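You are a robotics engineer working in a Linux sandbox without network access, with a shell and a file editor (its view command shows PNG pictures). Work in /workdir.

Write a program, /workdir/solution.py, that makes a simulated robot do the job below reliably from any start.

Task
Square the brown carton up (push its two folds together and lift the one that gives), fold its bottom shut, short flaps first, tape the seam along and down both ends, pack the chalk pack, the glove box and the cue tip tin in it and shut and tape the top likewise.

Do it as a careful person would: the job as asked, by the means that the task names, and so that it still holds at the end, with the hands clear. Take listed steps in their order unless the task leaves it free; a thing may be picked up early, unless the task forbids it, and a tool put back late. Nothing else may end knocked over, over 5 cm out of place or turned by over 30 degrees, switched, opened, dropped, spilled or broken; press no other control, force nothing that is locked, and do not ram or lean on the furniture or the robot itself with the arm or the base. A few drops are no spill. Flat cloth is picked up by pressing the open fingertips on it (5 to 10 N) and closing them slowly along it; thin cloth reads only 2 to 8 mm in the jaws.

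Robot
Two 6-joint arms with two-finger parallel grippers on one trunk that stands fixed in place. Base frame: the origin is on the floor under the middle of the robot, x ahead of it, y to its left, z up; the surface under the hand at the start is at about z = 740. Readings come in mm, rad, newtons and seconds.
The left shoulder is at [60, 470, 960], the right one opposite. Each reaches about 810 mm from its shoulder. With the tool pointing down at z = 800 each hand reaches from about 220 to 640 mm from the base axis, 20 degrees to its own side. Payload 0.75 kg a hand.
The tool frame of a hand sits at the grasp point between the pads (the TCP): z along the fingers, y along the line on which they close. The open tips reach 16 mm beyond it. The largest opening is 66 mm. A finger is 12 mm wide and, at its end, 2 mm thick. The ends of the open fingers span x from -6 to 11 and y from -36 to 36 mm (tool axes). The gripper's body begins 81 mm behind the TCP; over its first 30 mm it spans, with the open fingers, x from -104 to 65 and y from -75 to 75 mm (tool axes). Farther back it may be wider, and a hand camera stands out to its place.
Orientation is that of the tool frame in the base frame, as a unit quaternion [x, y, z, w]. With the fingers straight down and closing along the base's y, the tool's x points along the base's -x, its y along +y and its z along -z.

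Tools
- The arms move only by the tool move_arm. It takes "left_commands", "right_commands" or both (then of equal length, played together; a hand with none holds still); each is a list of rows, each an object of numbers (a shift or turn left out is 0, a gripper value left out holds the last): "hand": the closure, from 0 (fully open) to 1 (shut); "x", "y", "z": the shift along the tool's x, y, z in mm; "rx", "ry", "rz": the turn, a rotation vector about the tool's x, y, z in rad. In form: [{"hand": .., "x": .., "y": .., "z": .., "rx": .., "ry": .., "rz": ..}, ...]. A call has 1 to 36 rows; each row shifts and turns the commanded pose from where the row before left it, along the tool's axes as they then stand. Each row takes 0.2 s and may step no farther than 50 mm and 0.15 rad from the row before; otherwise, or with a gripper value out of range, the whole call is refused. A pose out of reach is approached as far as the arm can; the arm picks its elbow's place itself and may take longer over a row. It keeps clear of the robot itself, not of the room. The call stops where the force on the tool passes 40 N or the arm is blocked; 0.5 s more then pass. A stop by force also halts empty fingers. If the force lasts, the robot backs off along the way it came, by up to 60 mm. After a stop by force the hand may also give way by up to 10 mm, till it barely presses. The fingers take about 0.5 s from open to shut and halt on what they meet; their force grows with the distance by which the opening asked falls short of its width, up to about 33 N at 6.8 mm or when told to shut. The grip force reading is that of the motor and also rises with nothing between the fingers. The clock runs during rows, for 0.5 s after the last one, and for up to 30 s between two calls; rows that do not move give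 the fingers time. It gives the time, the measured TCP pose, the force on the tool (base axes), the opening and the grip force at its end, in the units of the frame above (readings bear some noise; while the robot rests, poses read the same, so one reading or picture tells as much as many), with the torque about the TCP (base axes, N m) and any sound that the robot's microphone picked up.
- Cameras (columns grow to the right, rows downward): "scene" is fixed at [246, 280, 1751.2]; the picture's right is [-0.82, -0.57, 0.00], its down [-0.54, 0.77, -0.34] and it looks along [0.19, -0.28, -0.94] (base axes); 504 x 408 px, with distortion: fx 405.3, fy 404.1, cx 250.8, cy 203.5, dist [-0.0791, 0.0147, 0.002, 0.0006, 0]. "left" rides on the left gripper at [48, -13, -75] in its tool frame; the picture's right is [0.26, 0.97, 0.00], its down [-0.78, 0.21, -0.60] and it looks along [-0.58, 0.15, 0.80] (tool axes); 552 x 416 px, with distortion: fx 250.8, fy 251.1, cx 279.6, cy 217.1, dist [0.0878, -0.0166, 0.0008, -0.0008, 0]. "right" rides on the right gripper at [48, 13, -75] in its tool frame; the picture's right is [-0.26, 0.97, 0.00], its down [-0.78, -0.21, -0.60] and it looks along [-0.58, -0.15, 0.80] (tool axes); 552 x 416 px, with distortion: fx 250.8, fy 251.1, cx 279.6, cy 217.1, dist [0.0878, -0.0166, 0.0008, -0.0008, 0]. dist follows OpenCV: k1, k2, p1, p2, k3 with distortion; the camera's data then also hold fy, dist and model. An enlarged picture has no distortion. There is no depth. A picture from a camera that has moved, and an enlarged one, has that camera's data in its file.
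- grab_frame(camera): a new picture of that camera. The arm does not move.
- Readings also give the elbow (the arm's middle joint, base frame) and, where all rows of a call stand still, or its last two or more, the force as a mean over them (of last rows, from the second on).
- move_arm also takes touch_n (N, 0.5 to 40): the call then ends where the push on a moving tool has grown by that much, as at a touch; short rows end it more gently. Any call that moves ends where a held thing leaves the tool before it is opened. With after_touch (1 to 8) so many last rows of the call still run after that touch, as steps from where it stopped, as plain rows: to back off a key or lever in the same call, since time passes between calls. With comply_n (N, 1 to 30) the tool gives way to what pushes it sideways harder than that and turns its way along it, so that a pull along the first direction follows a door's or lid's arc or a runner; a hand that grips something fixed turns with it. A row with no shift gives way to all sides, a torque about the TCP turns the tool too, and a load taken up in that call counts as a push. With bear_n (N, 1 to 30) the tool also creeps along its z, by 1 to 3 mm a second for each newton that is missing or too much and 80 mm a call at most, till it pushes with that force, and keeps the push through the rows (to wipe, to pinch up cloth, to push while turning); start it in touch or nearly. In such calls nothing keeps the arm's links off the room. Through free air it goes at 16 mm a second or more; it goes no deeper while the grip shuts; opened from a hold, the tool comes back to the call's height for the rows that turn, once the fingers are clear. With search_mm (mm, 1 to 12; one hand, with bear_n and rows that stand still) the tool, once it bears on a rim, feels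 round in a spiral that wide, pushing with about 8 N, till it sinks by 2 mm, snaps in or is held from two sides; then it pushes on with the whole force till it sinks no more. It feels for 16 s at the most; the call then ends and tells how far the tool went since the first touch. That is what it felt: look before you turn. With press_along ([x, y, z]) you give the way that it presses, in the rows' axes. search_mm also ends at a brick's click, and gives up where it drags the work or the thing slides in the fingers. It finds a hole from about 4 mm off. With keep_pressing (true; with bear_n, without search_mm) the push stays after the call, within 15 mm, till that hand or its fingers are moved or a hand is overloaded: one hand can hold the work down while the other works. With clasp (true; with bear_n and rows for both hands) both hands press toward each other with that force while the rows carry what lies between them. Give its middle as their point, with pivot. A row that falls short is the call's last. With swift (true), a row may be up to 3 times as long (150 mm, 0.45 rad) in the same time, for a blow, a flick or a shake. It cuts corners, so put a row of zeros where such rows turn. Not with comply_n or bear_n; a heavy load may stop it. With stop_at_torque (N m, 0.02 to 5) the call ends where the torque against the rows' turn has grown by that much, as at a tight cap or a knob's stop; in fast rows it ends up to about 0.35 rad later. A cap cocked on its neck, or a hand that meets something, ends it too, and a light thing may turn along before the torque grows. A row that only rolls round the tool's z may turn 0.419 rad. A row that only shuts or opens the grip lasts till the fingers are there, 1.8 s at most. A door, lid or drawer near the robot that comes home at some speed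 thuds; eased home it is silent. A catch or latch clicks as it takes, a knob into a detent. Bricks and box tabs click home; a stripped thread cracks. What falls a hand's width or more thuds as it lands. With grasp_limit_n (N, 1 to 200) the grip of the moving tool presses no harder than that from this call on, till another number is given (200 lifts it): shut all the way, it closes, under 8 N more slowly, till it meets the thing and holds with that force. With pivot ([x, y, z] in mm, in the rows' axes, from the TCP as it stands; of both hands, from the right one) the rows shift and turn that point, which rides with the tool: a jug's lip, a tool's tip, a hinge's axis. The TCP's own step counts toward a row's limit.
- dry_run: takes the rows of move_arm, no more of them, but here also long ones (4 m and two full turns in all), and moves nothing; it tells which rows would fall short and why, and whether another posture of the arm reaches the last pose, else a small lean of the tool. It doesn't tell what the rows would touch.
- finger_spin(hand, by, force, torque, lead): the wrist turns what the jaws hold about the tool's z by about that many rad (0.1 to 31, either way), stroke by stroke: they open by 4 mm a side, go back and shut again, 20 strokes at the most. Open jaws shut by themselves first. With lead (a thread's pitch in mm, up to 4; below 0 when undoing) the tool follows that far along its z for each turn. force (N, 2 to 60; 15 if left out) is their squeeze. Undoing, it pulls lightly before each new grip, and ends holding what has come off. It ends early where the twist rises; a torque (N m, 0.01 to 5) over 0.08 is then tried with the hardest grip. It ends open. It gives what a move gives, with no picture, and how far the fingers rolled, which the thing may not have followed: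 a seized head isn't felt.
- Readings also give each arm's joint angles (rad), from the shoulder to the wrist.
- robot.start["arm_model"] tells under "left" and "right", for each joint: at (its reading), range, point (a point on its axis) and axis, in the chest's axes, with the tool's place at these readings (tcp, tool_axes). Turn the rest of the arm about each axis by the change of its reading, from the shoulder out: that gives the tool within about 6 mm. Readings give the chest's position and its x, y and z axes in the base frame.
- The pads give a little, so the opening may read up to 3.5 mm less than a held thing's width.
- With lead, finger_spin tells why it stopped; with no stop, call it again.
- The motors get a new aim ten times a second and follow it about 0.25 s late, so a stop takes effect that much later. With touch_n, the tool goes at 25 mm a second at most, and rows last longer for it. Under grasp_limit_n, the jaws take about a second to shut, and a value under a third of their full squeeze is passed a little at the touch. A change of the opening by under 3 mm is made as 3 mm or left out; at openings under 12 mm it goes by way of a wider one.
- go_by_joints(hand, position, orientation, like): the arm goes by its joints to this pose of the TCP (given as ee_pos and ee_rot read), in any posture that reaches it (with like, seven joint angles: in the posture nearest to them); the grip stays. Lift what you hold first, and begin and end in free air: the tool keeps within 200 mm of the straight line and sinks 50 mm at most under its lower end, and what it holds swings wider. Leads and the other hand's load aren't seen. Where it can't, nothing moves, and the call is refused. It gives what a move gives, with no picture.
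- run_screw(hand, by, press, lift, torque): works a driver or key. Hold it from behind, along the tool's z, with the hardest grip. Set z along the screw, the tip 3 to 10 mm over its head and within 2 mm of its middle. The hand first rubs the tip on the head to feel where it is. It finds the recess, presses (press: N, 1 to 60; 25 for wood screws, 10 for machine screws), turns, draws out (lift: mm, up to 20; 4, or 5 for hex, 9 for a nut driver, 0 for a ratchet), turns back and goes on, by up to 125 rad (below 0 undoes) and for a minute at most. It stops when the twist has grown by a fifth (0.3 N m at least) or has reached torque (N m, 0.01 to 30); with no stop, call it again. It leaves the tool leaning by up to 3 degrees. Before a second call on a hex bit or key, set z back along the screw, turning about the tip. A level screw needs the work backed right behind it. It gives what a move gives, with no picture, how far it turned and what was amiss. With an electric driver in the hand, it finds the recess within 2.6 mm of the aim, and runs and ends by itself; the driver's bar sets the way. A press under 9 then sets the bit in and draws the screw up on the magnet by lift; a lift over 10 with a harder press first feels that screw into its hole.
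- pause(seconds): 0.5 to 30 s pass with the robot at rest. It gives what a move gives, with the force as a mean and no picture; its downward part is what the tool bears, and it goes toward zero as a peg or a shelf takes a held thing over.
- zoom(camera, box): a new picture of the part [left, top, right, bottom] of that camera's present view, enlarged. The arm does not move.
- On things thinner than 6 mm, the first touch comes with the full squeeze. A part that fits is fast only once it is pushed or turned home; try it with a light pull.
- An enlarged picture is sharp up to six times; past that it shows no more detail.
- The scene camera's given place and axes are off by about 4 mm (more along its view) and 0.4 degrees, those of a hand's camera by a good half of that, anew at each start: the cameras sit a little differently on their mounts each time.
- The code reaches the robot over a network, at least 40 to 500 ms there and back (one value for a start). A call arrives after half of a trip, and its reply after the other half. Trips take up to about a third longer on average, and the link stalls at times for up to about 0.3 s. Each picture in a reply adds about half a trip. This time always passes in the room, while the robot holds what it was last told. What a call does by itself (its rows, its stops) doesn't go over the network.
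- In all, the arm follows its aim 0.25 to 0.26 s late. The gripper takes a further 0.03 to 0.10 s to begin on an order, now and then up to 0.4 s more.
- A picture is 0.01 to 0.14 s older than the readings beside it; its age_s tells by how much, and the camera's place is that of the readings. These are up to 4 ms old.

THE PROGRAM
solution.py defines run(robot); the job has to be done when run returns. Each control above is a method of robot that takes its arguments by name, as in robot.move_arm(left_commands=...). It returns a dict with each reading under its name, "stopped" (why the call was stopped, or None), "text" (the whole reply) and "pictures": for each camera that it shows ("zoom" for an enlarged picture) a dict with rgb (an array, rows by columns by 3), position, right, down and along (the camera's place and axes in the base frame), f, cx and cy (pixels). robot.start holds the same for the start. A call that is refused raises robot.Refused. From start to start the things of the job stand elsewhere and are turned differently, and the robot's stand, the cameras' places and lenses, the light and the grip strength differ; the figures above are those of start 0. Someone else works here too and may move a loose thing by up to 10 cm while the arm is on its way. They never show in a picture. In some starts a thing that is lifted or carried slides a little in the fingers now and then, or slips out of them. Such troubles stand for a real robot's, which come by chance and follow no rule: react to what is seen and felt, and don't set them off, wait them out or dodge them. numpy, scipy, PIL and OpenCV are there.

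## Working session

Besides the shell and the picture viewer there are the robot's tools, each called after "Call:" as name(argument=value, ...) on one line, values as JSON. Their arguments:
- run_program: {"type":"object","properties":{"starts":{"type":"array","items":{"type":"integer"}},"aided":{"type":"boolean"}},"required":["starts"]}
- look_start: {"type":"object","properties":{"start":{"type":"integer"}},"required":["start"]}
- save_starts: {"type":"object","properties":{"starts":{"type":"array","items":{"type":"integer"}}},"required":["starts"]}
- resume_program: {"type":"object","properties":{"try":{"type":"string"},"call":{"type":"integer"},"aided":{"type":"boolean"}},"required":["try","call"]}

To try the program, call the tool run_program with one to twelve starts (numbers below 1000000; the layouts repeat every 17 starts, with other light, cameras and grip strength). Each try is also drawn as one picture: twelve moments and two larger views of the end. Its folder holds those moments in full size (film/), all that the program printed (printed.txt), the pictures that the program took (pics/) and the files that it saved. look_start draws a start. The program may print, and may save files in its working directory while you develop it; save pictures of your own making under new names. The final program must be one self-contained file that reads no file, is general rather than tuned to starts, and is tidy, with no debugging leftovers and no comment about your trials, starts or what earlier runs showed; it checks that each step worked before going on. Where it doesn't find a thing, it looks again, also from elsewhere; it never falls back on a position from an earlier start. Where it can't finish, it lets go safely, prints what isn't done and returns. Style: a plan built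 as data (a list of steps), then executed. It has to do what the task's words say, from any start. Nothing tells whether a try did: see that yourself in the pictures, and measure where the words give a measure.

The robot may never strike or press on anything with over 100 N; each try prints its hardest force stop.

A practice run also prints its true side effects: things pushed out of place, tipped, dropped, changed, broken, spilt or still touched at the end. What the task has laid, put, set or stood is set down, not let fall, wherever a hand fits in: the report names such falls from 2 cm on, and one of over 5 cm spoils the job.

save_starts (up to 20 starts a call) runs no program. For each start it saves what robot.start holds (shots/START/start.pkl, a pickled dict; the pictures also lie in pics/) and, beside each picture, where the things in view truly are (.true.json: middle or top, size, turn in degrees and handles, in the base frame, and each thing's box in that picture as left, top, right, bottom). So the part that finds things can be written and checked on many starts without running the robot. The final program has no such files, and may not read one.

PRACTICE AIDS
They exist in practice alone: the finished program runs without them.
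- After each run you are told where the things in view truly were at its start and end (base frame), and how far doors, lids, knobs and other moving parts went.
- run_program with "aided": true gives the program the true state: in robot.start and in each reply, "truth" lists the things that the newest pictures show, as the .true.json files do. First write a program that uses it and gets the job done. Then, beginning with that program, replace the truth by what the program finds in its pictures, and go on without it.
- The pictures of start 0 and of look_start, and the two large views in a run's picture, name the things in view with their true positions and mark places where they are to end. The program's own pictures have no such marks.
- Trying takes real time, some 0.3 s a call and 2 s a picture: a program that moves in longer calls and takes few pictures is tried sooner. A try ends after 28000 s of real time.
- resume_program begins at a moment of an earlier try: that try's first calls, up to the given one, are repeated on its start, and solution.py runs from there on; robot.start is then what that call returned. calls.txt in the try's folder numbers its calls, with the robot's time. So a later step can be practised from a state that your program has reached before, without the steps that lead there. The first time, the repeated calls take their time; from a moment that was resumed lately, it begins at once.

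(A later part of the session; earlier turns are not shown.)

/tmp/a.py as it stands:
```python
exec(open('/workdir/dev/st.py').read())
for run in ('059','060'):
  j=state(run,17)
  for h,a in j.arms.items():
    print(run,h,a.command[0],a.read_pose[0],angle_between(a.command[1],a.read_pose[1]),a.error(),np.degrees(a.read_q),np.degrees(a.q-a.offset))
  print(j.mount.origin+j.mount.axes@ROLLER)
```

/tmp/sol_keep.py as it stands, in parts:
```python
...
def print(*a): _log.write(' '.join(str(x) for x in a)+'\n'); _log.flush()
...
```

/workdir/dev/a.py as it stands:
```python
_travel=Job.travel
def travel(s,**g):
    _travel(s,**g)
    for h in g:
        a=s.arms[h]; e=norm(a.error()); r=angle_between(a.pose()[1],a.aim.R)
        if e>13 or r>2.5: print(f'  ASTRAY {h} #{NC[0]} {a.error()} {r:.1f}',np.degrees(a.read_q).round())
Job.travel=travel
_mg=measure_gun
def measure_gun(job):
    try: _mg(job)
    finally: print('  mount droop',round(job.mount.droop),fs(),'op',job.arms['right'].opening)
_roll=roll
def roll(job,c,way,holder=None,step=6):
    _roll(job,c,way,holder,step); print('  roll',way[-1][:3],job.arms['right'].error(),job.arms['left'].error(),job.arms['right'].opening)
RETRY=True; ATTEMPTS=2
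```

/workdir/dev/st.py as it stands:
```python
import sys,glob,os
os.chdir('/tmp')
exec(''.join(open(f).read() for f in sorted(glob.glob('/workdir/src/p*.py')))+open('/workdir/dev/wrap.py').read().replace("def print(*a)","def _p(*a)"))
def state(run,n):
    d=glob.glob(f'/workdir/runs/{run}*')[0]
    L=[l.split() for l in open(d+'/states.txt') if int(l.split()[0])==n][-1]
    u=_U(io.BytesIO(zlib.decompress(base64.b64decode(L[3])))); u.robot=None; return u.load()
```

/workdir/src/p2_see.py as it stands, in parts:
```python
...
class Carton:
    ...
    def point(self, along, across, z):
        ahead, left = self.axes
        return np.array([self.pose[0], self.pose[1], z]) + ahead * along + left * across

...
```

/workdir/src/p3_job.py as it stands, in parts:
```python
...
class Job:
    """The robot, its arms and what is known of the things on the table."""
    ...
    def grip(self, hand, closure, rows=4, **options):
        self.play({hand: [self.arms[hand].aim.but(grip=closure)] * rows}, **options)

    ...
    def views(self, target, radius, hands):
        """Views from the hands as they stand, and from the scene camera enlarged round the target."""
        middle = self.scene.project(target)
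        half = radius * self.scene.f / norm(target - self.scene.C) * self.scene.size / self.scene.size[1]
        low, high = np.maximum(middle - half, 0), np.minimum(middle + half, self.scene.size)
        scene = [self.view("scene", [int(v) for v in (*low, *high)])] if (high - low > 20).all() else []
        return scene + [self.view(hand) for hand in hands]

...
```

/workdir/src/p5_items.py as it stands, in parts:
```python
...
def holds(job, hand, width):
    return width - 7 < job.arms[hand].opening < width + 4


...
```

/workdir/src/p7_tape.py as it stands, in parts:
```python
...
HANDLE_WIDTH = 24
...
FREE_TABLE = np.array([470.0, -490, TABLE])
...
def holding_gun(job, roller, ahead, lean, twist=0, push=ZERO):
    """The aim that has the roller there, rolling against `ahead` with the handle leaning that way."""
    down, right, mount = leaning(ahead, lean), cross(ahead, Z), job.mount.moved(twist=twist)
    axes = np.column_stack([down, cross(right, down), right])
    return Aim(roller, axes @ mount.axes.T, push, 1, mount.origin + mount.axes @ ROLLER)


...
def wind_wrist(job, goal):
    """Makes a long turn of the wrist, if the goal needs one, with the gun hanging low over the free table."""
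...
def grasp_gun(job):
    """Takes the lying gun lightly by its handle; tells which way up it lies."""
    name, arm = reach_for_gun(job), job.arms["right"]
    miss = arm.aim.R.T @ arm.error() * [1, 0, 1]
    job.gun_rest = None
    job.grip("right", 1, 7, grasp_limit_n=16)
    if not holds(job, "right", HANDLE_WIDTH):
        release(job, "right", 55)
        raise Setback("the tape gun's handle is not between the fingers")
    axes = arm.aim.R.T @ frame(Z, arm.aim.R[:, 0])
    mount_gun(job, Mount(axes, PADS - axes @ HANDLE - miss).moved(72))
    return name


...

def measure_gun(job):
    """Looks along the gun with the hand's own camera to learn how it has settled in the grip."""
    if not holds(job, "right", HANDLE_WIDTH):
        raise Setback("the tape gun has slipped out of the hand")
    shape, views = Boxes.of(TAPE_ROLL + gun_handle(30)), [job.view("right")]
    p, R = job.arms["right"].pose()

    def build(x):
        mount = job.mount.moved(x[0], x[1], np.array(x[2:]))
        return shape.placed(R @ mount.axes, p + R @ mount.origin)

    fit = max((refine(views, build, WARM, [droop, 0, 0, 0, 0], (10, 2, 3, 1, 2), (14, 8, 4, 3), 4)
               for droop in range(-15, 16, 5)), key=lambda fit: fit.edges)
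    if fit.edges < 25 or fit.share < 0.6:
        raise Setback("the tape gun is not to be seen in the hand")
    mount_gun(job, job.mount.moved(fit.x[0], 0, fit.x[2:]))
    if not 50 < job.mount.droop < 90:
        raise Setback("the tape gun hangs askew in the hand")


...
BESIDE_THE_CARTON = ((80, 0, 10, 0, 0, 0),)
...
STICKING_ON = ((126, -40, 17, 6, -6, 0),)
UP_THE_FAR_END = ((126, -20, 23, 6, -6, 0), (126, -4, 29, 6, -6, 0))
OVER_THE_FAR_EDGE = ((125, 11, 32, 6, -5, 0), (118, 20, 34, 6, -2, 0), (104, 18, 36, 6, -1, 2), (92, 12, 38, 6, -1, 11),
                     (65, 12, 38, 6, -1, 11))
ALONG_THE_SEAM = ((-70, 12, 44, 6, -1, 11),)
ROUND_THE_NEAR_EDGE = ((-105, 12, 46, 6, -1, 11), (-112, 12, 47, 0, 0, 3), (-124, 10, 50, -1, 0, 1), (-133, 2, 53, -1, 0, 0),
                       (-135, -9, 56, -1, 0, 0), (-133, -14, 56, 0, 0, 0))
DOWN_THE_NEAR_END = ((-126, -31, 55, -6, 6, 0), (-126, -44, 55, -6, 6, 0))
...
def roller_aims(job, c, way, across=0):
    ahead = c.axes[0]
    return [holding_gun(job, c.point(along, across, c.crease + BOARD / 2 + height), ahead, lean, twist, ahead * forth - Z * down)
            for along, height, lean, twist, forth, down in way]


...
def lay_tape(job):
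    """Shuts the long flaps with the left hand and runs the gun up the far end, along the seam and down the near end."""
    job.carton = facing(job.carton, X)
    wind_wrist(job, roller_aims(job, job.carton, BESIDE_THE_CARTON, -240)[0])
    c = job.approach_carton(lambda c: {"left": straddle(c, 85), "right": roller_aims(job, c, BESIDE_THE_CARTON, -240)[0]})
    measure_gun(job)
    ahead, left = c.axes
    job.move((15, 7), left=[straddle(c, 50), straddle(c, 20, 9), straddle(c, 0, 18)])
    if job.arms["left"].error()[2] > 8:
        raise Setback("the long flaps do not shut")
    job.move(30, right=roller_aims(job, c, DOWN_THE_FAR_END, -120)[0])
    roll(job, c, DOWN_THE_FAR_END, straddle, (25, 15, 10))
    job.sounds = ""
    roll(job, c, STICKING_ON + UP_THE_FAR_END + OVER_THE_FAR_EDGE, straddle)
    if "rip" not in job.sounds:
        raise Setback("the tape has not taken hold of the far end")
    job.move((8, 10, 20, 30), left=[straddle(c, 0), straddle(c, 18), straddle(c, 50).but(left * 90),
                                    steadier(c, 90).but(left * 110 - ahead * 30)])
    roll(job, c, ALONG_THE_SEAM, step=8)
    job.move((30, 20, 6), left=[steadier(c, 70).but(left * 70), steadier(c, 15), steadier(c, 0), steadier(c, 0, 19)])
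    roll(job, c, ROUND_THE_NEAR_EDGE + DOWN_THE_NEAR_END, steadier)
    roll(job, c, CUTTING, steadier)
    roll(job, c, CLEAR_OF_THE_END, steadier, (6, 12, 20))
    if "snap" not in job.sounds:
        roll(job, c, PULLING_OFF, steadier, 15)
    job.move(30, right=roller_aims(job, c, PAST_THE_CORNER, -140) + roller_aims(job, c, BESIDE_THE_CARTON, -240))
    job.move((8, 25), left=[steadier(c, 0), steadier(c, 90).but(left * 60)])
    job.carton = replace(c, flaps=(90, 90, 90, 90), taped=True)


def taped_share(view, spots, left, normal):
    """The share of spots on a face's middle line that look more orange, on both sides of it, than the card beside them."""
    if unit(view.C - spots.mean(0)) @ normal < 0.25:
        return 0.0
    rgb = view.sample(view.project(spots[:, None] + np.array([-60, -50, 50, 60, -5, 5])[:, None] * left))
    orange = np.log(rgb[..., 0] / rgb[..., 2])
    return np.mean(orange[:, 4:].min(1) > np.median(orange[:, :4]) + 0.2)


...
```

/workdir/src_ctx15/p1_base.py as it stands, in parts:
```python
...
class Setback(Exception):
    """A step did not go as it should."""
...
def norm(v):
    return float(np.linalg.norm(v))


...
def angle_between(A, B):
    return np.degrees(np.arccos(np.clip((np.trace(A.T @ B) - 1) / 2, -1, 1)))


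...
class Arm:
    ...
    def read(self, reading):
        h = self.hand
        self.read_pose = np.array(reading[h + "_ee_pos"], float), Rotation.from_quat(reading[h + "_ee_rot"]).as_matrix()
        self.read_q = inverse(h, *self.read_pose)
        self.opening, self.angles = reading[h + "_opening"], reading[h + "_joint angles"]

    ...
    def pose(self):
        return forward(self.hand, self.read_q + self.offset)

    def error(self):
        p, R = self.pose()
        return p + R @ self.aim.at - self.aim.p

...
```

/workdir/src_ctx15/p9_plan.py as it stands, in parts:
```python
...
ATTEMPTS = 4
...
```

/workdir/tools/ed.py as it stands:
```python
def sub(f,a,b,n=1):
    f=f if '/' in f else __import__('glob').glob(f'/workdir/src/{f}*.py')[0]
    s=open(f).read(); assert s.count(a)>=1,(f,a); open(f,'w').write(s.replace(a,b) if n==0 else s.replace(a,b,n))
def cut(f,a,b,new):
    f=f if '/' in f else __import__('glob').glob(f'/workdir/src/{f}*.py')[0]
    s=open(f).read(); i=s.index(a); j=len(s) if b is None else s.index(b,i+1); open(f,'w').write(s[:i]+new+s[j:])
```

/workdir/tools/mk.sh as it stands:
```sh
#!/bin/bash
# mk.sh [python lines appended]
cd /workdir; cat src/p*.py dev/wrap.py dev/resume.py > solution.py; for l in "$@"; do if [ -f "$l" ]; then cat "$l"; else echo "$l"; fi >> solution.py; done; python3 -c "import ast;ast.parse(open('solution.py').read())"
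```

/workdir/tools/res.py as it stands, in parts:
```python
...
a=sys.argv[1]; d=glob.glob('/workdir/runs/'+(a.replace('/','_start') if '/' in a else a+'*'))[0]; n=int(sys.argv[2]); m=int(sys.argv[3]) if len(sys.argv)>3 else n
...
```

View /tmp/m.png

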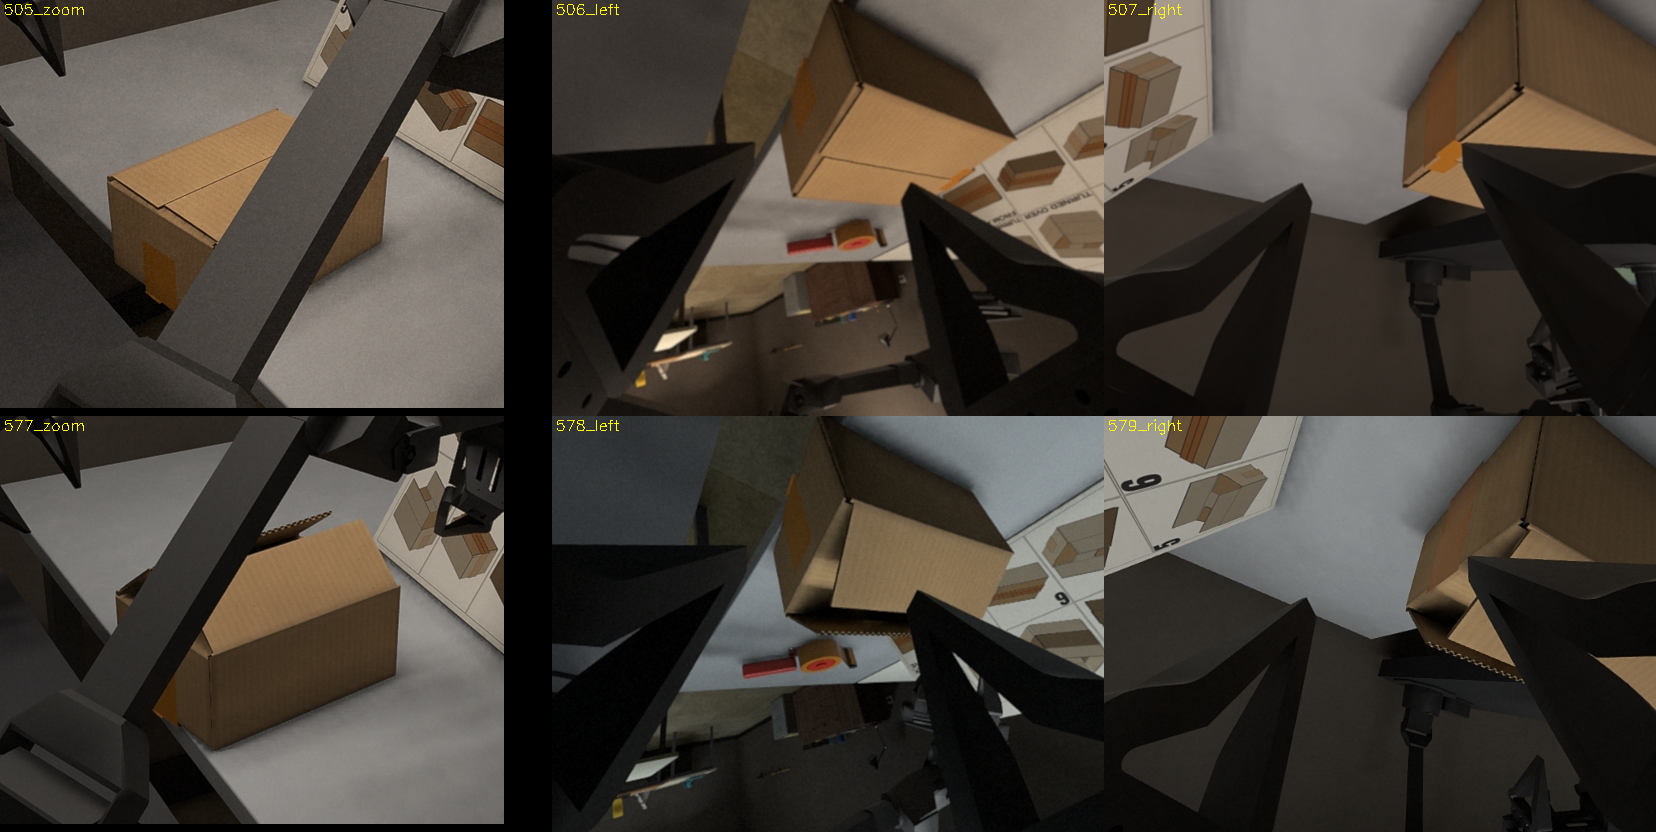

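```bash
cd /workdir; for d in runs/095_* runs/092_* runs/089_*; do grep -E "mount|roll|SOUND" $d/log.txt | grep -A7 mount | sed -E 's/SOUND heard ([0-9.]+)/S\1/; s/ +/ /g; s/mount droop ([0-9]+).*/\nM\1/; s/\] \[[^]]*\]/]/; s/roll \(([-0-9]+),[^)]*\)/\1/' | tr '\n' ' ' | sed -E "s/ M([0-9])/\n${d:5} M\1/g" | cut -c1-200; done | grep -v "^ *$"; sed -n 424,436p runs/095_start70/calls.txt
```

```text
095_start55 M78  134 [ 0.2 -0.5 -0.1] 21.8  S361.8 rip, rip, rip, rip, rip  65 [-5.3 -1. -2.3] 22.6  S373.7 rip, rip, rip, rip  -70 [-8.8 -2.4 -3.4] 22.6  S384.4 rip, rip  -126 [-0.2 -1.4 -0.8] 23.0 -
095_start55 M77  134 [-0.9 1.8 0.1] 21.8  S742.1 rip, rip, rip, rip, rip  65 [-4.1 -1.1 -1.8] 22.2  S754.0 rip, rip, rip, rip  -70 [-6. -2.2 -2.9] 22.6  S764.6 rip, rip  -126 [-0.6 -1.7 0.8] 22.6 --  
095_start55 M76  134 [-2.5 1.6 0.5] 21.8  S852.2 rip, rip, rip, rip, rip  65 [-6.3 -1.3 -1.7] 22.2  S864.1 rip, rip, rip, rip  -70 [-8.8 -1.4 -2.7] 22.6  S874.8 rip, rip  -126 [ 0.6 -2.8 1.6] 23.0 -- 
095_start55 M77  134 [-3.3 0. -1.2] 21.8  S974.3 rip, rip, rip, rip, rip  65 [-5.2 -0.2 -2.1] 22.6  S986.2 rip, rip, rip, rip  -70 [-8.7 -1.2 -3.6] 22.6  S996.9 rip, rip  -126 [ 0.3 -3. 2.4] 23.0 --  
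095_start55 M75  134 [-4. 2.1 -0.8] 21.8  S1097.4 rip, rip, rip, rip, rip  65 [-7.9 -0.6 -2.2] 22.6  S1109.3 rip, rip, rip, rip  -70 [-9.5 -1.3 -3.3] 22.6  S1119.9 rip, rip  -126 [ 1. -3. 2.2] 23.0 
095_start57 M80  134 [-3.5 -1.6 -1.4] 21.7  S364.9 rip, rip, rip, rip, rip  65 [-6. 0.2 -0.7] 22.3  S376.9 rip, rip, rip, rip  -70 [-4.6 -1.6 -2.3] 22.6  S387.4 rip, rip  -126 [-0.2 -1.5 0.6] 22.9 -- 
095_start57 M82  134 [-6.8 0.2 -1.3] 21.7  S763.6 rip, rip, rip, rip, rip  65 [-8.3 -0.5 -1.3] 22.3  S775.6 rip, rip, rip, rip  -70 [-10. -0.4 -2.3] 22.6  S786.2 rip, rip  -126 [-0.6 -3.2 1.6] 22.9 
095_start68 M78  134 [-0.7 -0.4 -1.6] 21.8  S359.0 rip, rip, rip, rip, rip  65 [-4.8 -2. -1.9] 22.7  S370.9 rip, rip, rip, rip  -70 [-3.2 -0.7 -2.5] 22.7  S381.5 rip, rip  -126 [-0.1 0.7 0.6] 22.7 -- 
095_start68 M79  134 [-0.3 -2. -4.3] 21.8  S745.9 rip, rip, rip, rip  65 [-1.6 -2.6 1.4] 22.7  S757.9 rip, rip, rip, rip  -70 [-1.9 0.7 1.2] 22.7  S768.5 rip, rip  -126 [-4.6 -2.8 -4.6] 23.0 
095_start69 M75  
095_start69 M75  
095_start69 M75 
095_start70 M72  134 [-0.3 0.9 -4.1] 21.8  S430.2 rip, rip, rip, rip  65 [-3.5 1.4 -2.2] 22.5  S442.9 rip, rip, rip, rip  -70 [-0.7 2.3 -2.3] 22.8  S454.1 rip, rip  -126 [ 0.5 1.1 -1.1] 23.0 --  
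095_start70 M67  134 [ 0.3 -1.7 -2.8] 21.8  S916.6 rip, rip  65 [-3.3 -0.4 -0.3] 22.5  S929.2 snap  -70 [-4.8 0.4 -2.1] 22.8  -126 [ 0.8 -1.7 1.2] 23.0  -126 [-4. 3. 1.6] 23.0 --  
095_start70 M66  134 [-0.6 3.5 0.1] 21.8  S1070.1 rip, rip, rip, rip  65 [-3.6 1.6 2.2] 22.0  S1082.8 rip, rip, rip, rip  -70 [-5.6 -0.8 -0.6] 22.5  S1094.1 rip, rip  -126 [2.3 0.1 4.2] 22.8 --  
095_start70 M70  134 [-1.4 2.3 -0.8] 21.8  S1245.7 rip, rip, rip, rip, rip  65 [-4.4 3.1 2.9] 22.0  S1258.4 rip, rip, rip, rip  -70 [-5.7 1.5 0.1] 22.5  S1269.7 rip  -126 [2.6 0.2 4.3] 23.0 --  
095_start70 M70  134 [0.1 4.1 1.6] 21.8  S1421.6 rip, rip, rip, rip, rip  65 [-3.8 2.8 3.5] 22.0  S1434.5 rip, rip, rip  -70 [-5.3 3.7 0.6] 22.5  S1445.8 snap, rip  -126 [2. 1.7 4.1] 23.0 
095_start71 M79  134 [-0.7 -1.8 -1.6] 21.7  S390.2 rip, rip, rip, rip  65 [-4.1 -1.8 -2.5] 22.6  S402.6 rip, rip, rip, rip  -70 [-2.1 -3.1 -3.4] 22.6  S413.4 rip, rip  -126 [-0.4 -1.9 -1.8] 22.9 --  
095_start71 M80  134 [ 0.2 -1.9 -1.4] 21.7  S811.6 rip, rip, rip, rip  65 [-2.5 -1.4 -0.6] 22.3  S823.9 rip, rip, rip, rip  -70 [-3.8 -2.2 -3. ] 22.6  S834.7 rip, rip  -126 [-1.5 -1.4 0.1] 22.9 
095_start72 M84  134 [-0.5 0.1 -0.6] 21.7  S394.6 rip, rip, rip, rip, rip  65 [-5.7 -0.1 -3.2] 22.8  S407.0 rip, rip, rip, rip  -70 [-5.2 -0.7 -3. ] 22.8  S418.0 rip, rip  -126 [ 0.4 -3.2 0. ] 22.8 --
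095_start72 M84  134 [-1.5 -2.9 -0.9] 21.7  S811.1 rip, rip, rip, rip  65 [-5.7 -4.2 -4.2] 22.8  S823.7 rip, rip, rip, rip  -70 [-7.1 -4.8 -3.9] 22.8  S834.6 rip, rip  -126 [-0.6 -3.3 -0.6] 22.8 --  
095_start72 M82  134 [-3.1 -2.2 -0.7] 21.7  S932.1 rip, rip, rip, rip  65 [-5.5 -3.9 -4.1] 22.8  S944.3 rip, rip, rip, rip  -70 [-7.4 -4.2 -4.2] 22.8  S948.5 rip  S955.3 rip, rip --  
095_start72 M81  134 [-1.6 -1.9 -1.4] 21.7  S1070.3 rip, rip, rip, rip, rip  65 [-5.8 -4.2 -4.2] 22.8  S1082.6 rip, rip, rip, rip  -70 [-6.5 -4.5 -3.9] 22.8  S1093.5 rip, rip  -126 [-0.2 -4.8 -0.2] 23
095_start72 M84  134 [-0.4 -3.2 -1.3] 21.7  S1209.3 rip, rip, rip, rip  65 [-3.8 -5.3 -4.2] 22.8  S1221.7 rip, rip, rip, rip  -70 [-6.6 -3.1 -3.9] 22.8  S1232.6 rip, rip  -126 [-0.8 -4. -0.8] 22.8 
095_start73 M79  134 [-4.2 -1.7 -4.1] 21.8  S407.6 rip, rip, rip, rip  65 [-6. -1.5 -3. ] 22.6  S420.0 rip, rip, rip, rip  -70 [-6.4 -0.3 -3.1] 22.6  S430.9 rip, rip  -126 [-1.8 -0.7 -2.8] 22.7 --  
095_start73 M82  134 [-4.4 1.3 -5.7] 21.8  S932.2 rip, rip  65 [-4.7 0.5 -3.1] 22.6  S944.7 snap  -70 [-5.8 -0.6 -3.7] 22.6  S955.6 rip  -126 [ 1.6 -3.4 -2.5] 22.7 --  
095_start73 M64  134 [-3.8 1.9 -5.4] 21.8  S1103.3 rip, rip  65 [-4.5 2. -2.5] 22.6  S1115.7 snap  -70 [-6. 2.6 -2.6] 22.6  -126 [ 1.2 -1.1 -2.1] 22.7  -126 [-3. 2.5 -0.2] 22.7 --  
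095_start73 M62  134 [-3.1 3.8 -5.8] 21.8  S1261.7 rip, rip, rip, rip  65 [-4.6 4.9 -1.9] 22.6  S1274.1 rip, rip, rip, rip  -70 [-5. 5.2 -1.8] 22.6  S1285.0 rip, rip  -126 [ 1.8 1.5 -1.5] 22.9 --  
095_start73 M59  134 [-0.7 6.9 -6.9] 21.8  S1440.4 rip, rip, rip, rip, rip  65 [-0.3 4.6 -2. ] 22.6  S1452.7 rip, rip, rip, rip  -70 [-1.8 6.7 -2.1] 22.6  S1463.5 rip, rip  -126 [ 2. 5.3 -3.9] 22.7 
092_start52 M75  134 [-1.9 -3.7 -0.1] 21.8  S331.6 rip, rip, rip, rip, rip  65 [-6.4 -3.9 0.4] 22.4  S343.8 rip, rip, rip, rip  -70 [-4.3 -4.2 -1.7] 22.4  S354.7 rip, rip  -126 [-3.3 -1.9 1.9] 22.8 
092_start54 M76  134 [-3.8 0.8 -4.7] 21.8  S437.1 rip, rip, rip, rip  65 [-4.6 -0. -1.1] 22.3  S449.4 rip, rip, rip, rip  -70 [-3.2 -2.3 -3. ] 22.7  S460.4 rip, rip  -126 [-2.5 0.1 -0.3] 22.9 
092_start57 M83  134 [-4.1 -1.3 -5. ] 21.7  S595.2 rip, rip, rip, rip  65 [-5.6 -3.9 -2.7] 22.6  S607.3 rip, rip, rip, rip  -70 [-2.4 -3.8 -2.4] 22.6  S617.8 rip, rip  -126 [-1. -0.9 -1.3] 22.9 
092_start58 M73  134 [-2.8 -1.9 -3.8] 21.8  S414.4 rip, rip, rip, rip  65 [-1. -4.7 3.1] 22.7  S426.6 rip, rip, rip, rip  -70 [ 1.6 -3.5 3.1] 22.7  S437.3 rip, rip  -126 [-4. -0.2 -1.6] 23.0 
092_start62 M83  134 [-0.4 0.6 1.1] 21.6  S390.3 rip, rip, rip  65 [-5.9 -2.5 -1. ] 22.4  S402.3 rip, rip, rip, rip  -70 [-4.4 -3.3 -1.5] 22.4  S413.0 rip, rip  -126 [-0.4 0.2 3.3] 22.8 
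092_start63 M80  134 [-3. 0.1 -4.1] 21.7  S410.0 rip, rip, rip, rip  65 [-6.7 -0.8 -3.5] 22.8  S422.6 rip, rip, rip, rip  -70 [-1.2 -3.8 -3.1] 22.8  S433.8 rip, rip  -126 [ 1.7 -0.6 0.5] 22.8 --  
092_start63 M78  134 [-4.2 -2. 0.6] 21.7  S940.9 rip, rip, rip, rip, rip  65 [-4.6 -5.8 0.6] 22.0  S953.6 rip, rip, rip, rip  -70 [-6.1 -5.4 -0.7] 22.4  S964.8 rip, rip  -126 [-0.1 -2.2 3.1] 22.8 
092_start65 M79  134 [-3. -1.7 -3.3] 21.8  S353.2 rip, rip, rip, rip, rip  65 [-5.7 -2.6 -1.1] 22.3  S365.2 rip, rip, rip, rip  -70 [-8.3 -2.2 -2.5] 22.6  S375.7 rip, rip  -126 [-1.6 0.7 0.6] 22.9 
092_start67 M70  134 [ 1.2 -1. -2.6] 21.8  S401.0 rip, rip, rip, rip, rip  65 [-4.2 -4.5 0. ] 22.1  S413.1 rip, rip, rip, rip  -70 [-5.4 -4.7 -2.7] 22.5  S423.8 rip, rip  -126 [ 1.4 -1.1 2. ] 22.9 
089_start21 M78  134 [-3.6 0.7 -1.3] 21.8  S377.7 rip, rip, rip, rip  65 [-8.5 -2.3 -3.1] 22.7  S389.8 rip, rip, rip, rip  -70 [-6.9 -2.5 -3.6] 22.7  S400.5 rip, rip  -126 [-0.3 -1.3 1. ] 23.0 
089_start22 M83  134 [-4.8 -0.9 -3.7] 21.8  S391.4 rip, rip, rip  65 [-5.4 -3.1 -2.3] 22.4  S403.6 rip, rip, rip, rip  -70 [-4.3 -3.1 -2.7] 22.4  S414.6 rip, rip  -126 [ 3.1 -1.8 1. ] 22.8 --  
089_start22 M66  134 [-4.2 -0.1 -4. ] 21.8  S819.5 rip, rip, rip, rip  65 [-6.2 -1.9 -2.6] 22.4  S831.6 rip, rip, rip, rip  -70 [-5. -0.8 -2.6] 22.4  S842.4 rip, rip  -126 [-0.9 3.7 1.8] 23.1 
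089_start25 M72  134 [-4.3 -0.2 -3.8] 21.7  S477.3 rip, rip, rip, rip  65 [-6.8 -2.7 -2.2] 22.8  S489.3 rip, rip, rip, rip  -70 [-3.9 -1.7 -1.7] 22.8  S499.8 rip, rip  -126 [-1.4 1.5 0.8] 22.9 --  
089_start25 M75  134 [-4. 0.9 -3.1] 21.7  S856.8 rip, rip, rip, rip  65 [-5.3 0.2 0. ] 22.8  S868.7 rip, rip, rip, rip  -70 [-6.9 -1.3 -0.1] 22.8  S879.2 rip, rip  -126 [-2.7 1. 1.4] 23.0 
089_start36 M68  134 [-2.5 0.2 -1.9] 21.8  S344.6 rip, rip, rip, rip  65 [-5.6 -3.5 -2.2] 22.4  S356.6 rip, rip, rip, rip  -70 [-5.4 -3.7 -1.4] 22.4  S360.6 rip  S367.2 rip, rip --  
089_start36 M63  134 [-1.2 1.3 -2.7] 21.8  S803.5 rip, rip, rip, rip  65 [-4.6 -0.8 -2.6] 22.4  S815.6 rip, rip, rip, rip  -70 [-3.2 -0.7 -2.1] 22.4  S826.0 rip, rip  -126 [0.9 4.1 2.3] 23.0 
089_start40 M80  134 [-1.1 -0.1 -4.4] 21.8  S361.5 rip, rip, rip, rip  65 [-3.2 -0.5 -2.2] 22.8  S373.5 rip, rip, rip, rip  -70 [-0.1 -1.1 -2.4] 22.8  S384.1 rip, rip  -126 [ 0.4 0.7 -2.1] 23.0 
089_start41 M72  134 [-1.4 1.9 -2.8] 21.8  S453.1 rip, rip, rip  65 [ 20.7 -23.7 2.5] 23.0  S465.8 rip, rip, rip, rip  -70 [ 5.4 -0.3 7.5] 22.9  S477.0 rip, rip, rip  -126 [24.7 -0.4 23.1] 22.7 
089_start43 M79  134 [-4.2 -0.4 -4.1] 21.6  S379.1 rip, rip, rip, rip  65 [-3.1 -2.7 -1.6] 22.8  S391.2 rip, rip, rip, rip  -70 [ 1.3 -4.4 -2. ] 22.8  S402.0 rip, rip  -126 [-1.9 -0.6 -2.3] 23.1 
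089_start50 M76  134 [-0.4 -1. -2.4] 21.6  S387.7 rip, rip, rip, rip  65 [-2.6 -3.1 -3. ] 22.8  S399.7 rip, rip, rip, rip  -70 [-0. -3.7 -2.9] 22.8  S410.3 rip, rip  -126 [ 3.2 -1.3 -0.2] 22.8 
424 900.8 s grab_frame
425 904.3 s move_arm
426 906.1 s move_arm
427 909.2 s move_arm
428 916.6 s move_arm
429 924.3 s move_arm
430 929.2 s move_arm
431 933.6 s move_arm
432 940.6 s move_arm
433 944.8 s move_arm
434 947.5 s move_arm
435 951.6 s move_arm
436 955.0 s move_arm
```

```bash
cd /workdir; grep -n "OVER_THE_FAR_EDGE =" -A1 src_ctx12/*.py src_ctx11/*.py | head; cat dev/resume.py | cut -c1-200; cat tools/res.py
cat > /tmp/e.py <<'EOF'
exec(open('/workdir/tools/ed.py').read())
sub('p7','''    orange = np.log(rgb[..., 0] / rgb[..., 2])
    return np.mean(orange[:, 4:].min(1) > np.median(orange[:, :4]) + 0.2)''','''    orange = np.log(rgb[..., 0] / rgb[..., 1])
    return np.mean(orange[:, 4:].min(1) > np.median(orange[:, :4]) + 0.055)''')
EOF
python3 /tmp/e.py
cat > dev/x1.py <<'EOF'
def roll(job,c,way,holder=None,step=6):
    if way[0]!=STICKING_ON[0] and way!=ALONG_THE_SEAM: return _roll(job,c,way,holder,step)
    if way==ALONG_THE_SEAM: way=tuple((a,12,39,6,-1,11) for a in (50,35,20,0))
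    for w in way:
        _roll(job,c,(w,),holder,step); a=job.arms['right']
        job.views(c.point(113,0,c.crease),70,['right'])
        print('  roll',w[:3],NC[0],a.error(),job.arms['left'].error(),a.opening,job.robot.last['right_ft_force'])
    if way[-1][0]==0: raise SystemError
RETRY=False
EOF
python3 tools/res.py 095/73 16; tools/mk.sh dev/a.py dev/x1.py
```

```text
src_ctx12/p7_tape.py:232:OVER_THE_FAR_EDGE = ((124, 5, 32, 6, -4, 2), (112, 12, 35, 6, -1, 6), (95, 12, 38, 6, -1, 11), (65, 12, 38, 6, -1, 11))
src_ctx12/p7_tape.py-233-ALONG_THE_SEAM = ((-70, 12, 44, 6, -1, 11),)
--
src_ctx11/p7_tape.py:149:OVER_THE_FAR_EDGE = ((124, 5, 32, 6, -4, 2), (112, 12, 35, 6, -1, 6), (95, 12, 38, 6, -1, 11), (65, 12, 38, 6, -1, 11))
src_ctx11/p7_tape.py-150-ALONG_THE_SEAM = ((-70, 12, 44, 6, -1, 11),)
RESUME=(6,197,400.0,'eJzdWWlUE1kWDhACKOrgAiJqR3SO9KiIuCv6SlxQUBRt7XHBbBSpKFmsJCDY2gERAau1lWLcWjvuS4vLuB3w6AstLu2Ciq2ySQO2CIriAoi2y1RSFaMZgSJz/DOPQ16q6t3tu/d+eXnRcdMru3NMg+BKgpViMuzreHIp6UM44kqxUkNiDmE
import sys,glob
a=sys.argv[1]; d=glob.glob('/workdir/runs/'+(a.replace('/','_start') if '/' in a else a+'*'))[0]; n=int(sys.argv[2]); m=int(sys.argv[3]) if len(sys.argv)>3 else n
L=[l.split() for l in open(d+'/states.txt') if int(l.split()[0])==n][-1]
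open('/workdir/dev/resume.py','w').write(f'RESUME=({m},{L[1]},{L[2]},{L[3]!r})\n')
print(d,'call',L[1],'t',L[2],[l.strip()[:60] for l in open(d+'/calls.txt') if l.split()[0]==L[1]])
/workdir/runs/095_start73 call 473 t 873.7 ['473 874.7 s grab_frame']
```

Call:
resume_program(try="095_start73", call=473, aided=true)

```text
start 73: the program ran to its end; ended at 960 s after 63 calls; force stops 0; side effects: tape gun is still touched; picture: runs/096_start73/film.png
truly, at the start (base frame, mm): chalk pack middle [672.0, 221.0, 753.0], turned -28.0 degrees; brown carton inside top [380.0, -88.0, 818.0], turned -88.0 degrees; glove box middle [469.0, 90.0, 756.0], turned 34.0 degrees; cue tip tin middle [347.0, 236.0, 752.0], turned -24.0 degrees; brown carton front bottom flap middle [335.0, -90.0, 742.0], turned to 0.0 degrees (shut 90.0, open 0.0); brown carton left bottom flap middle [338.0, -55.0, 748.0], turned to 0.0 degrees (shut 90.0, open 0.0); brown carton back bottom flap middle [342.0, -240.0, 751.0], turned to 0.0 degrees (shut 90.0, open 0.0); brown carton left wall middle [423.0, -51.0, 748.0], turned to 2.0 degrees (shut 90.0, open 0.0); brown carton back wall middle [431.0, -236.0, 751.0], turned to 178.0 degrees (shut 90.0, open 0.0); brown carton right bottom flap middle [347.0, -275.0, 744.0], turned to -0.0 degrees (shut 90.0, open 0.0); brown carton right wall middle [432.0, -271.0, 744.0], turned to 2.0 degrees (shut 90.0, open 0.0); brown carton left top flap middle [508.0, -48.0, 748.0], turned to 0.0 degrees (shut 90.0, open 0.0); brown carton front top flap middle [513.0, -83.0, 742.0], turned to 0.0 degrees (shut 90.0, open 0.0); brown carton back top flap middle [519.0, -232.0, 751.0], turned to 0.0 degrees (shut 90.0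, open 0.0); brown carton right top flap middle [517.0, -268.0, 744.0], turned to -0.0 degrees (shut 90.0, open 0.0); leaflet middle [726.0, -97.0, 873.0], turned -93.0 degrees
truly, at the end (base frame, mm): brown carton middle [362.0, -38.0, 792.0], turned 6.0 degrees; chalk pack middle [456.0, -89.0, 760.0], turned 99.0 degrees; brown carton inside top [370.0, -115.0, 748.0], turned 6.0 degrees; glove box middle [400.0, -90.0, 762.0], turned 99.0 degrees; red tape gun middle [321.0, -123.0, 999.0], turned 11.0 degrees; brown carton front top flap middle [366.0, -76.0, 843.0], turned to 90.2 degrees (shut 90.0, open 0.0); brown carton right top flap middle [447.0, -108.0, 839.0], turned to 90.0 degrees (shut 90.0, open 0.0); brown carton left top flap middle [300.0, -121.0, 839.0], turned to 90.0 degrees (shut 90.0, open 0.0); brown carton back top flap middle [381.0, -152.0, 843.0], turned to 90.3 degrees (shut 90.0, open 0.0); brown carton right wall middle [485.0, -103.0, 792.0], turned to 87.4 degrees (shut 90.0, open 0.0); brown carton front bottom flap middle [366.0, -76.0, 742.0], turned to 90.0 degrees (shut 90.0, open 0.0); brown carton left wall middle [262.0, -126.0, 792.0], turned to 87.4 degrees (shut 90.0, open 0.0); brown carton right bottom flap middle [447.0, -108.0, 745.0], turned to 89.7 degrees (shut 90.0, open 0.0); brown carton back wall middle [385.0, -190.0, 792.0], turned to 92.6 degrees (shut 90.0, open 0.0); brown carton back bottom flap middle [381.0, -152.0, 742.0], turned to 90.0 degrees (shut 90.0, open 0.0); leaflet middle [726.0, -97.0, 873.0], turned -93.0 degrees
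truly, parts that move: brown carton front bottom flap turns from 90 (shut) to 0 (open) degrees: 0 at the start, -1.8 to 90.3 on the way, 90 at the end; brown carton left bottom flap turns from 90 (shut) to 0 (open) degrees: 0 at the start, 0 to 149.5 on the way, 89.7 at the end; brown carton back bottom flap turns from 90 (shut) to 0 (open) degrees: 0 at the start, -0.3 to 90.3 on the way, 90 at the end; brown carton left wall turns from 90 (shut) to 0 (open) degrees: 2 at the start, 2 to 135 on the way, 87.4 at the end; brown carton back wall turns from 90 (shut) to 0 (open) degrees: 178 at the start, 45 to 178 on the way, 92.6 at the end; brown carton right bottom flap turns from 90 (shut) to 0 (open) degrees: -0 at the start, -0 to 150 on the way, 89.7 at the end; brown carton right wall turns from 90 (shut) to 0 (open) degrees: 2 at the start, 2 to 135 on the way, 87.4 at the end; brown carton left top flap turns from 90 (shut) to 0 (open) degrees: 0 at the start, 0 to 150.2 on the way, 90 at the end
```

```bash
cd /workdir; cut -c1-150 runs/096_start73/log.txt
```

```text
== 16 tape the top t=875 #474
  carton #477 [ 372.9 -115.1    6.1   87.5   50.8   88.    52.7   88. ] n204 s1.00 d1.4  err [2.9 0.3 0.1]  bB=90 fB=90 lB=90 bt=53 ft=53 lt=89 rt=89 
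  tape gun #480 [ 518.8 -464.5   27.1] m1658 err [0.8 0.5 1.1] 
  tape gun #483 [ 516.8 -465.2   26.9] m1614 err [-1.2 -0.2  0.9] 
  carton #495 [ 373.1 -115.5    5.8   87.    51.4   88.    52.7   88. ] n140 s0.95 d1.1  err [ 3.  -0.1 -0.2]  bB=90 fB=90 rB=90 bt=53 ft=53 lt=89 rt=
  mount droop 82 n40 s0.85 d0.8 op 21.8
  SOUND heard 926.9 rip
  roll (126, -40, 17) 502 [-2.2  2.9 -5.5] [-2.1  0.8 -4.4] 22.7 [8.2, 2.8, -5.4]
  SOUND heard 929.4 rip
  roll (126, -20, 23) 505 [-1.8 -0.5 -9.7] [-2.   1.  -4.4] 22.7 [14.4, 9.5, -2.0]
  SOUND heard 931.9 rip
  roll (126, -4, 29) 508 [-1.4 -0.3 -8.4] [-2.   1.  -4.4] 22.7 [13.7, 8.7, -2.4]
  SOUND heard 934.2 rip
  roll (125, 11, 32) 511 [-6.7  5.4 -7.6] [-1.9  1.1 -4.5] 22.6 [9.8, 7.7, -1.3]
  roll (118, 20, 34) 514 [-4.1  6.3 -3.5] [-1.9  1.2 -4.5] 21.8 [5.3, 6.8, 2.0]
  SOUND heard 938.6 rip
  roll (104, 18, 36) 517 [-1.2  3.9 -0.8] [-1.9  1.2 -4.6] 21.8 [5.5, 6.1, 2.6]
  roll (92, 12, 38) 520 [-4.   3.6  0.2] [-1.9  1.2 -4.7] 22.2 [3.7, 5.7, 6.7]
  SOUND heard 943.5 rip
  roll (65, 12, 38) 523 [-4.8  0.2 -3.1] [-1.9  1.2 -4.7] 22.6 [3.9, 3.3, 4.9]
  SOUND heard 953.1 rip
  roll (50, 12, 39) 527 [-5.5  0.1 -3.1] [ 0.5  1.9 -5.2] 22.6 [3.1, 4.8, 6.3]
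  SOUND heard 955.0 rip
  roll (35, 12, 39) 530 [-5.2  0.3 -3.1] [ 0.3  2.3 -5.1] 22.6 [3.0, 4.8, 5.9]
  roll (20, 12, 39) 533 [-5.6 -0.2 -3.4] [ 0.2  2.5 -5. ] 22.6 [2.6, 4.5, 6.0]
  SOUND heard 959.1 rip
  roll (0, 12, 39) 536 [-5.7 -1.2 -3.3] [ 0.3  2.7 -4.8] 22.6 [3.0, 4.8, 6.0]
tape_seam <lay_tape <roll 
EXC SystemError
```

```bash
cd /workdir; cat > dev/x1.py <<'EOF'
def roll(job,c,way,holder=None,step=6):
    if way[0]!=STICKING_ON[0]: return _roll(job,c,way,holder,step)
    _roll(job,c,STICKING_ON+UP_THE_FAR_END+OVER_THE_FAR_EDGE[:2],holder,step); print('  up')
    for w in [(a,22,36,6,-1,0) for a in (105,95,85,75)]+[(75,12,38,6,-1,11)]+[(a,12,38,6,-1,11) for a in (65,55,45,35,25)]:
        _roll(job,c,(w,),holder,step); a=job.arms['right']
        job.views(c.point(113,0,c.crease),70,[])
        print('  roll',w[:3],NC[0],a.error(),job.arms['left'].error(),a.opening,job.robot.last['right_ft_force'])
    raise SystemError
RETRY=False
EOF
tools/mk.sh dev/a.py dev/x1.py
```

```text
(no output)
```

Call:
resume_program(try="095_start73", call=473, aided=true)

```text
start 73: the program ran to its end; ended at 946 s after 47 calls; force stops 0; side effects: carton back top is still touched; carton front top is still touched; tape gun is still touched; picture: runs/097_start73/film.png
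truly, at the start (base frame, mm): chalk pack middle [672.0, 221.0, 753.0], turned -28.0 degrees; brown carton inside top [380.0, -88.0, 818.0], turned -88.0 degrees; glove box middle [469.0, 90.0, 756.0], turned 34.0 degrees; cue tip tin middle [347.0, 236.0, 752.0], turned -24.0 degrees; brown carton front bottom flap middle [335.0, -90.0, 742.0], turned to 0.0 degrees (shut 90.0, open 0.0); brown carton left bottom flap middle [338.0, -55.0, 748.0], turned to 0.0 degrees (shut 90.0, open 0.0); brown carton back bottom flap middle [342.0, -240.0, 751.0], turned to 0.0 degrees (shut 90.0, open 0.0); brown carton left wall middle [423.0, -51.0, 748.0], turned to 2.0 degrees (shut 90.0, open 0.0); brown carton back wall middle [431.0, -236.0, 751.0], turned to 178.0 degrees (shut 90.0, open 0.0); brown carton right bottom flap middle [347.0, -275.0, 744.0], turned to -0.0 degrees (shut 90.0, open 0.0); brown carton right wall middle [432.0, -271.0, 744.0], turned to 2.0 degrees (shut 90.0, open 0.0); brown carton left top flap middle [508.0, -48.0, 748.0], turned to 0.0 degrees (shut 90.0, open 0.0); brown carton front top flap middle [513.0, -83.0, 742.0], turned to 0.0 degrees (shut 90.0, open 0.0); brown carton back top flap middle [519.0, -232.0, 751.0], turned to 0.0 degrees (shut 90.0, open 0.0); brown carton right top flap middle [517.0, -268.0, 744.0], turned to -0.0 degrees (shut 90.0, open 0.0); leaflet middle [726.0, -97.0, 873.0], turned -93.0 degrees
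truly, at the end (base frame, mm): brown carton middle [362.0, -38.0, 792.0], turned 6.0 degrees; chalk pack middle [456.0, -89.0, 760.0], turned 99.0 degrees; brown carton inside top [370.0, -115.0, 748.0], turned 6.0 degrees; glove box middle [400.0, -90.0, 762.0], turned 99.0 degrees; brown carton left top flap middle [300.0, -121.0, 839.0], turned to 90.1 degrees (shut 90.0, open 0.0); brown carton front top flap middle [366.0, -76.0, 843.0], turned to 90.3 degrees (shut 90.0, open 0.0); brown carton back top flap middle [381.0, -152.0, 843.0], turned to 90.3 degrees (shut 90.0, open 0.0); brown carton left wall middle [262.0, -126.0, 792.0], turned to 87.5 degrees (shut 90.0, open 0.0); red tape gun middle [350.0, -118.0, 1000.0], turned 14.0 degrees; brown carton back wall middle [385.0, -190.0, 792.0], turned to 92.5 degrees (shut 90.0, open 0.0); brown carton right top flap middle [447.0, -108.0, 839.0], turned to 90.1 degrees (shut 90.0, open 0.0); brown carton front bottom flap middle [366.0, -76.0, 742.0], turned to 90.0 degrees (shut 90.0, open 0.0); brown carton back bottom flap middle [381.0, -153.0, 742.0], turned to 90.0 degrees (shut 90.0, open 0.0); brown carton right bottom flap middle [447.0, -108.0, 745.0], turned to 89.7 degrees (shut 90.0, open 0.0); brown carton right wall middle [485.0, -103.0, 792.0], turned to 87.5 degrees (shut 90.0, open 0.0); leaflet middle [726.0, -97.0, 873.0], turned -93.0 degrees
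truly, parts that move: brown carton front bottom flap turns from 90 (shut) to 0 (open) degrees: 0 at the start, 0 to 90 on the way, 90 at the end; brown carton left bottom flap turns from 90 (shut) to 0 (open) degrees: 0 at the start, 0 to 0 on the way, 0 at the end; brown carton back bottom flap turns from 90 (shut) to 0 (open) degrees: 0 at the start, 0 to 90 on the way, 90 at the end; brown carton left wall turns from 90 (shut) to 0 (open) degrees: 2 at the start, 2 to 87.5 on the way, 87.5 at the end; brown carton back wall turns from 90 (shut) to 0 (open) degrees: 178 at the start, 92.5 to 178 on the way, 92.5 at the end; brown carton right bottom flap turns from 90 (shut) to 0 (open) degrees: -0 at the start, -0 to 89.7 on the way, 89.7 at the end; brown carton right wall turns from 90 (shut) to 0 (open) degrees: 2 at the start, 2 to 87.5 on the way, 87.5 at the end; brown carton left top flap turns from 90 (shut) to 0 (open) degrees: 0 at the start, 0 to 90.1 on the way, 90.1 at the end
```

```bash
cd /workdir; cut -c1-150 runs/097_start73/log.txt | tail -n +6
```

```text
  mount droop 83 n45 s0.85 d0.8 op 21.8
  SOUND heard 929.9 rip, rip
  up
  roll (105, 22, 36) 502 [-2.8  2.5 -4.6] [-1.4  2.  -4.6] 21.8 [4.7, 6.1, -0.3]
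  roll (95, 22, 36) 504 [-2.1  4.4 -4. ] [-1.4  2.  -4.6] 21.8 [5.4, 6.3, -1.7]
  roll (85, 22, 36) 506 [-1.7  2.6 -3.7] [-1.4  2.  -4.6] 21.8 [4.9, 7.0, -0.3]
  roll (75, 22, 36) 508 [-2.4  0.4 -3.8] [-1.4  2.  -4.6] 21.8 [5.0, 6.4, 0.0]
  SOUND heard 938.0 snap, rip
  roll (75, 12, 38) 510 [-6.8  5.3  4.4] [-1.3  2.1 -4.7] 21.8 [2.0, 3.0, 10.1]
  roll (65, 12, 38) 512 [-8.2  2.3 -1.4] [-1.3  2.1 -4.7] 22.2 [3.5, 3.4, 5.7]
  SOUND heard 941.1 rip
  roll (55, 12, 38) 514 [-5.1  0.3 -3.2] [-1.3  2.1 -4.7] 22.6 [3.5, 5.9, 5.7]
  roll (45, 12, 38) 516 [-5.9 -0.5 -3. ] [-1.3  2.1 -4.7] 22.6 [4.4, 5.3, 5.4]
  SOUND heard 944.2 rip
  roll (35, 12, 38) 518 [-5.6 -1.2 -3.4] [-1.3  2.1 -4.7] 22.6 [4.4, 4.5, 5.4]
  roll (25, 12, 38) 520 [-4.5 -1.2 -3.5] [-1.4  2.1 -4.7] 22.6 [3.6, 5.3, 5.3]
tape_seam <lay_tape <roll 
EXC SystemError
```

```bash
cd /workdir; cat > /tmp/e.py <<'EOF'
exec(open('/workdir/tools/ed.py').read())
cut('p7','OVER_THE_FAR_EDGE =','ALONG_THE_SEAM =','''OVER_THE_FAR_EDGE = ((125, 12, 32, 6, -5, 0), (122, 29, 35, 6, -1, 0), (102, 12, 38, 6, -1, 11), (65, 12, 38, 6, -1, 11))
''')
sub('p7','''    """Looks along the gun with the hand's own camera to learn how it has settled in the grip."""
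''','''    """Looks along the gun, with the bare table behind it, to learn how it has settled in the grip."""
    aim = holding_gun(job, FREE_TABLE + [-50, 10, 75], X, 5)
    wind_wrist(job, aim)
    job.travel(right=aim)
''')
sub('p7','''    wind_wrist(job, roller_aims(job, job.carton, BESIDE_THE_CARTON, -240)[0])
''','''    measure_gun(job)
''')
sub('p7','''BESIDE_THE_CARTON, -240)[0]})
    measure_gun(job)
''','''BESIDE_THE_CARTON, -240)[0]})
    if not holds(job, "right", HANDLE_WIDTH):
        raise Setback("the tape gun has slipped out of the hand")
''')
sub('p7','''    if not holds(job, "right", HANDLE_WIDTH):
        raise Setback("the tape gun has slipped out of the hand")
    shape, views''','''    shape, views''')
sub('p7','''    roll(job, c, ROUND_THE_NEAR_EDGE + DOWN_THE_NEAR_END, steadier)
''','''    torn = "snap" in job.sounds
    roll(job, c, ROUND_THE_NEAR_EDGE + DOWN_THE_NEAR_END, steadier)
''')
sub('p7','''    job.carton = replace(c, flaps=(90, 90, 90, 90), taped=True)
''','''    if torn:
        raise Setback("the tape has torn on the seam")
    job.carton = replace(c, flaps=(90, 90, 90, 90), taped=True)
''')
EOF
python3 /tmp/e.py
cat > dev/a.py <<'EOF'
_travel=Job.travel
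def travel(s,**g):
    _travel(s,**g)
    for h in g:
        a=s.arms[h]; e=norm(a.error()); r=angle_between(a.pose()[1],a.aim.R)
        if e>13 or r>2.5: print(f'  ASTRAY {h} #{NC[0]} {a.error()} {r:.1f}',np.degrees(a.read_q).round())
Job.travel=travel
_mg=measure_gun; FITS=[]
_rf2=refine
def refine(*a,**k): FITS.append(_rf2(*a,**k)); del FITS[:-7]; return FITS[-1]
def measure_gun(job):
    try: _mg(job)
    finally: f=max(FITS,key=lambda f:f.edges); print(f'  mount droop {job.mount.droop:.0f} @{NC[0]} n{f.edges} s{f.share:.2f} x{f.x[2]:.0f}')
_roll=roll
def roll(job,c,way,holder=None,step=6):
    _roll(job,c,way,holder,step); print('  roll',way[-1][:3],job.arms['right'].error(),job.arms['left'].error(),job.arms['right'].opening)
RETRY=True; ATTEMPTS=2
EOF
cat > tools/r.sh <<'EOF'
#!/bin/bash
cd /workdir; for d in runs/$1*; do grep -E "mount|roll|SOUND" $d/log.txt | grep -A9 mount | sed -E 's/SOUND heard ([0-9.]+)//; s/rip,? ?/r/g; s/ +/ /g; s/mount droop ([0-9]+).*/\nM\1/; s/\] \[[^]]*\]/]/; s/roll \(([-0-9]+),[^)]*\)/\1/; s/\.[0-9]? / /g; s/\.[0-9]?\]/]/' | tr '\n' ' ' | sed -E "s/ M([0-9])/\n${d:5} M\1/g; s/ +/ /g" | cut -c1-170; done | grep -v "^ *$"
EOF
chmod +x tools/r.sh; tools/mk.sh dev/a.py "LAST=18"
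```

```text
(no output)
```

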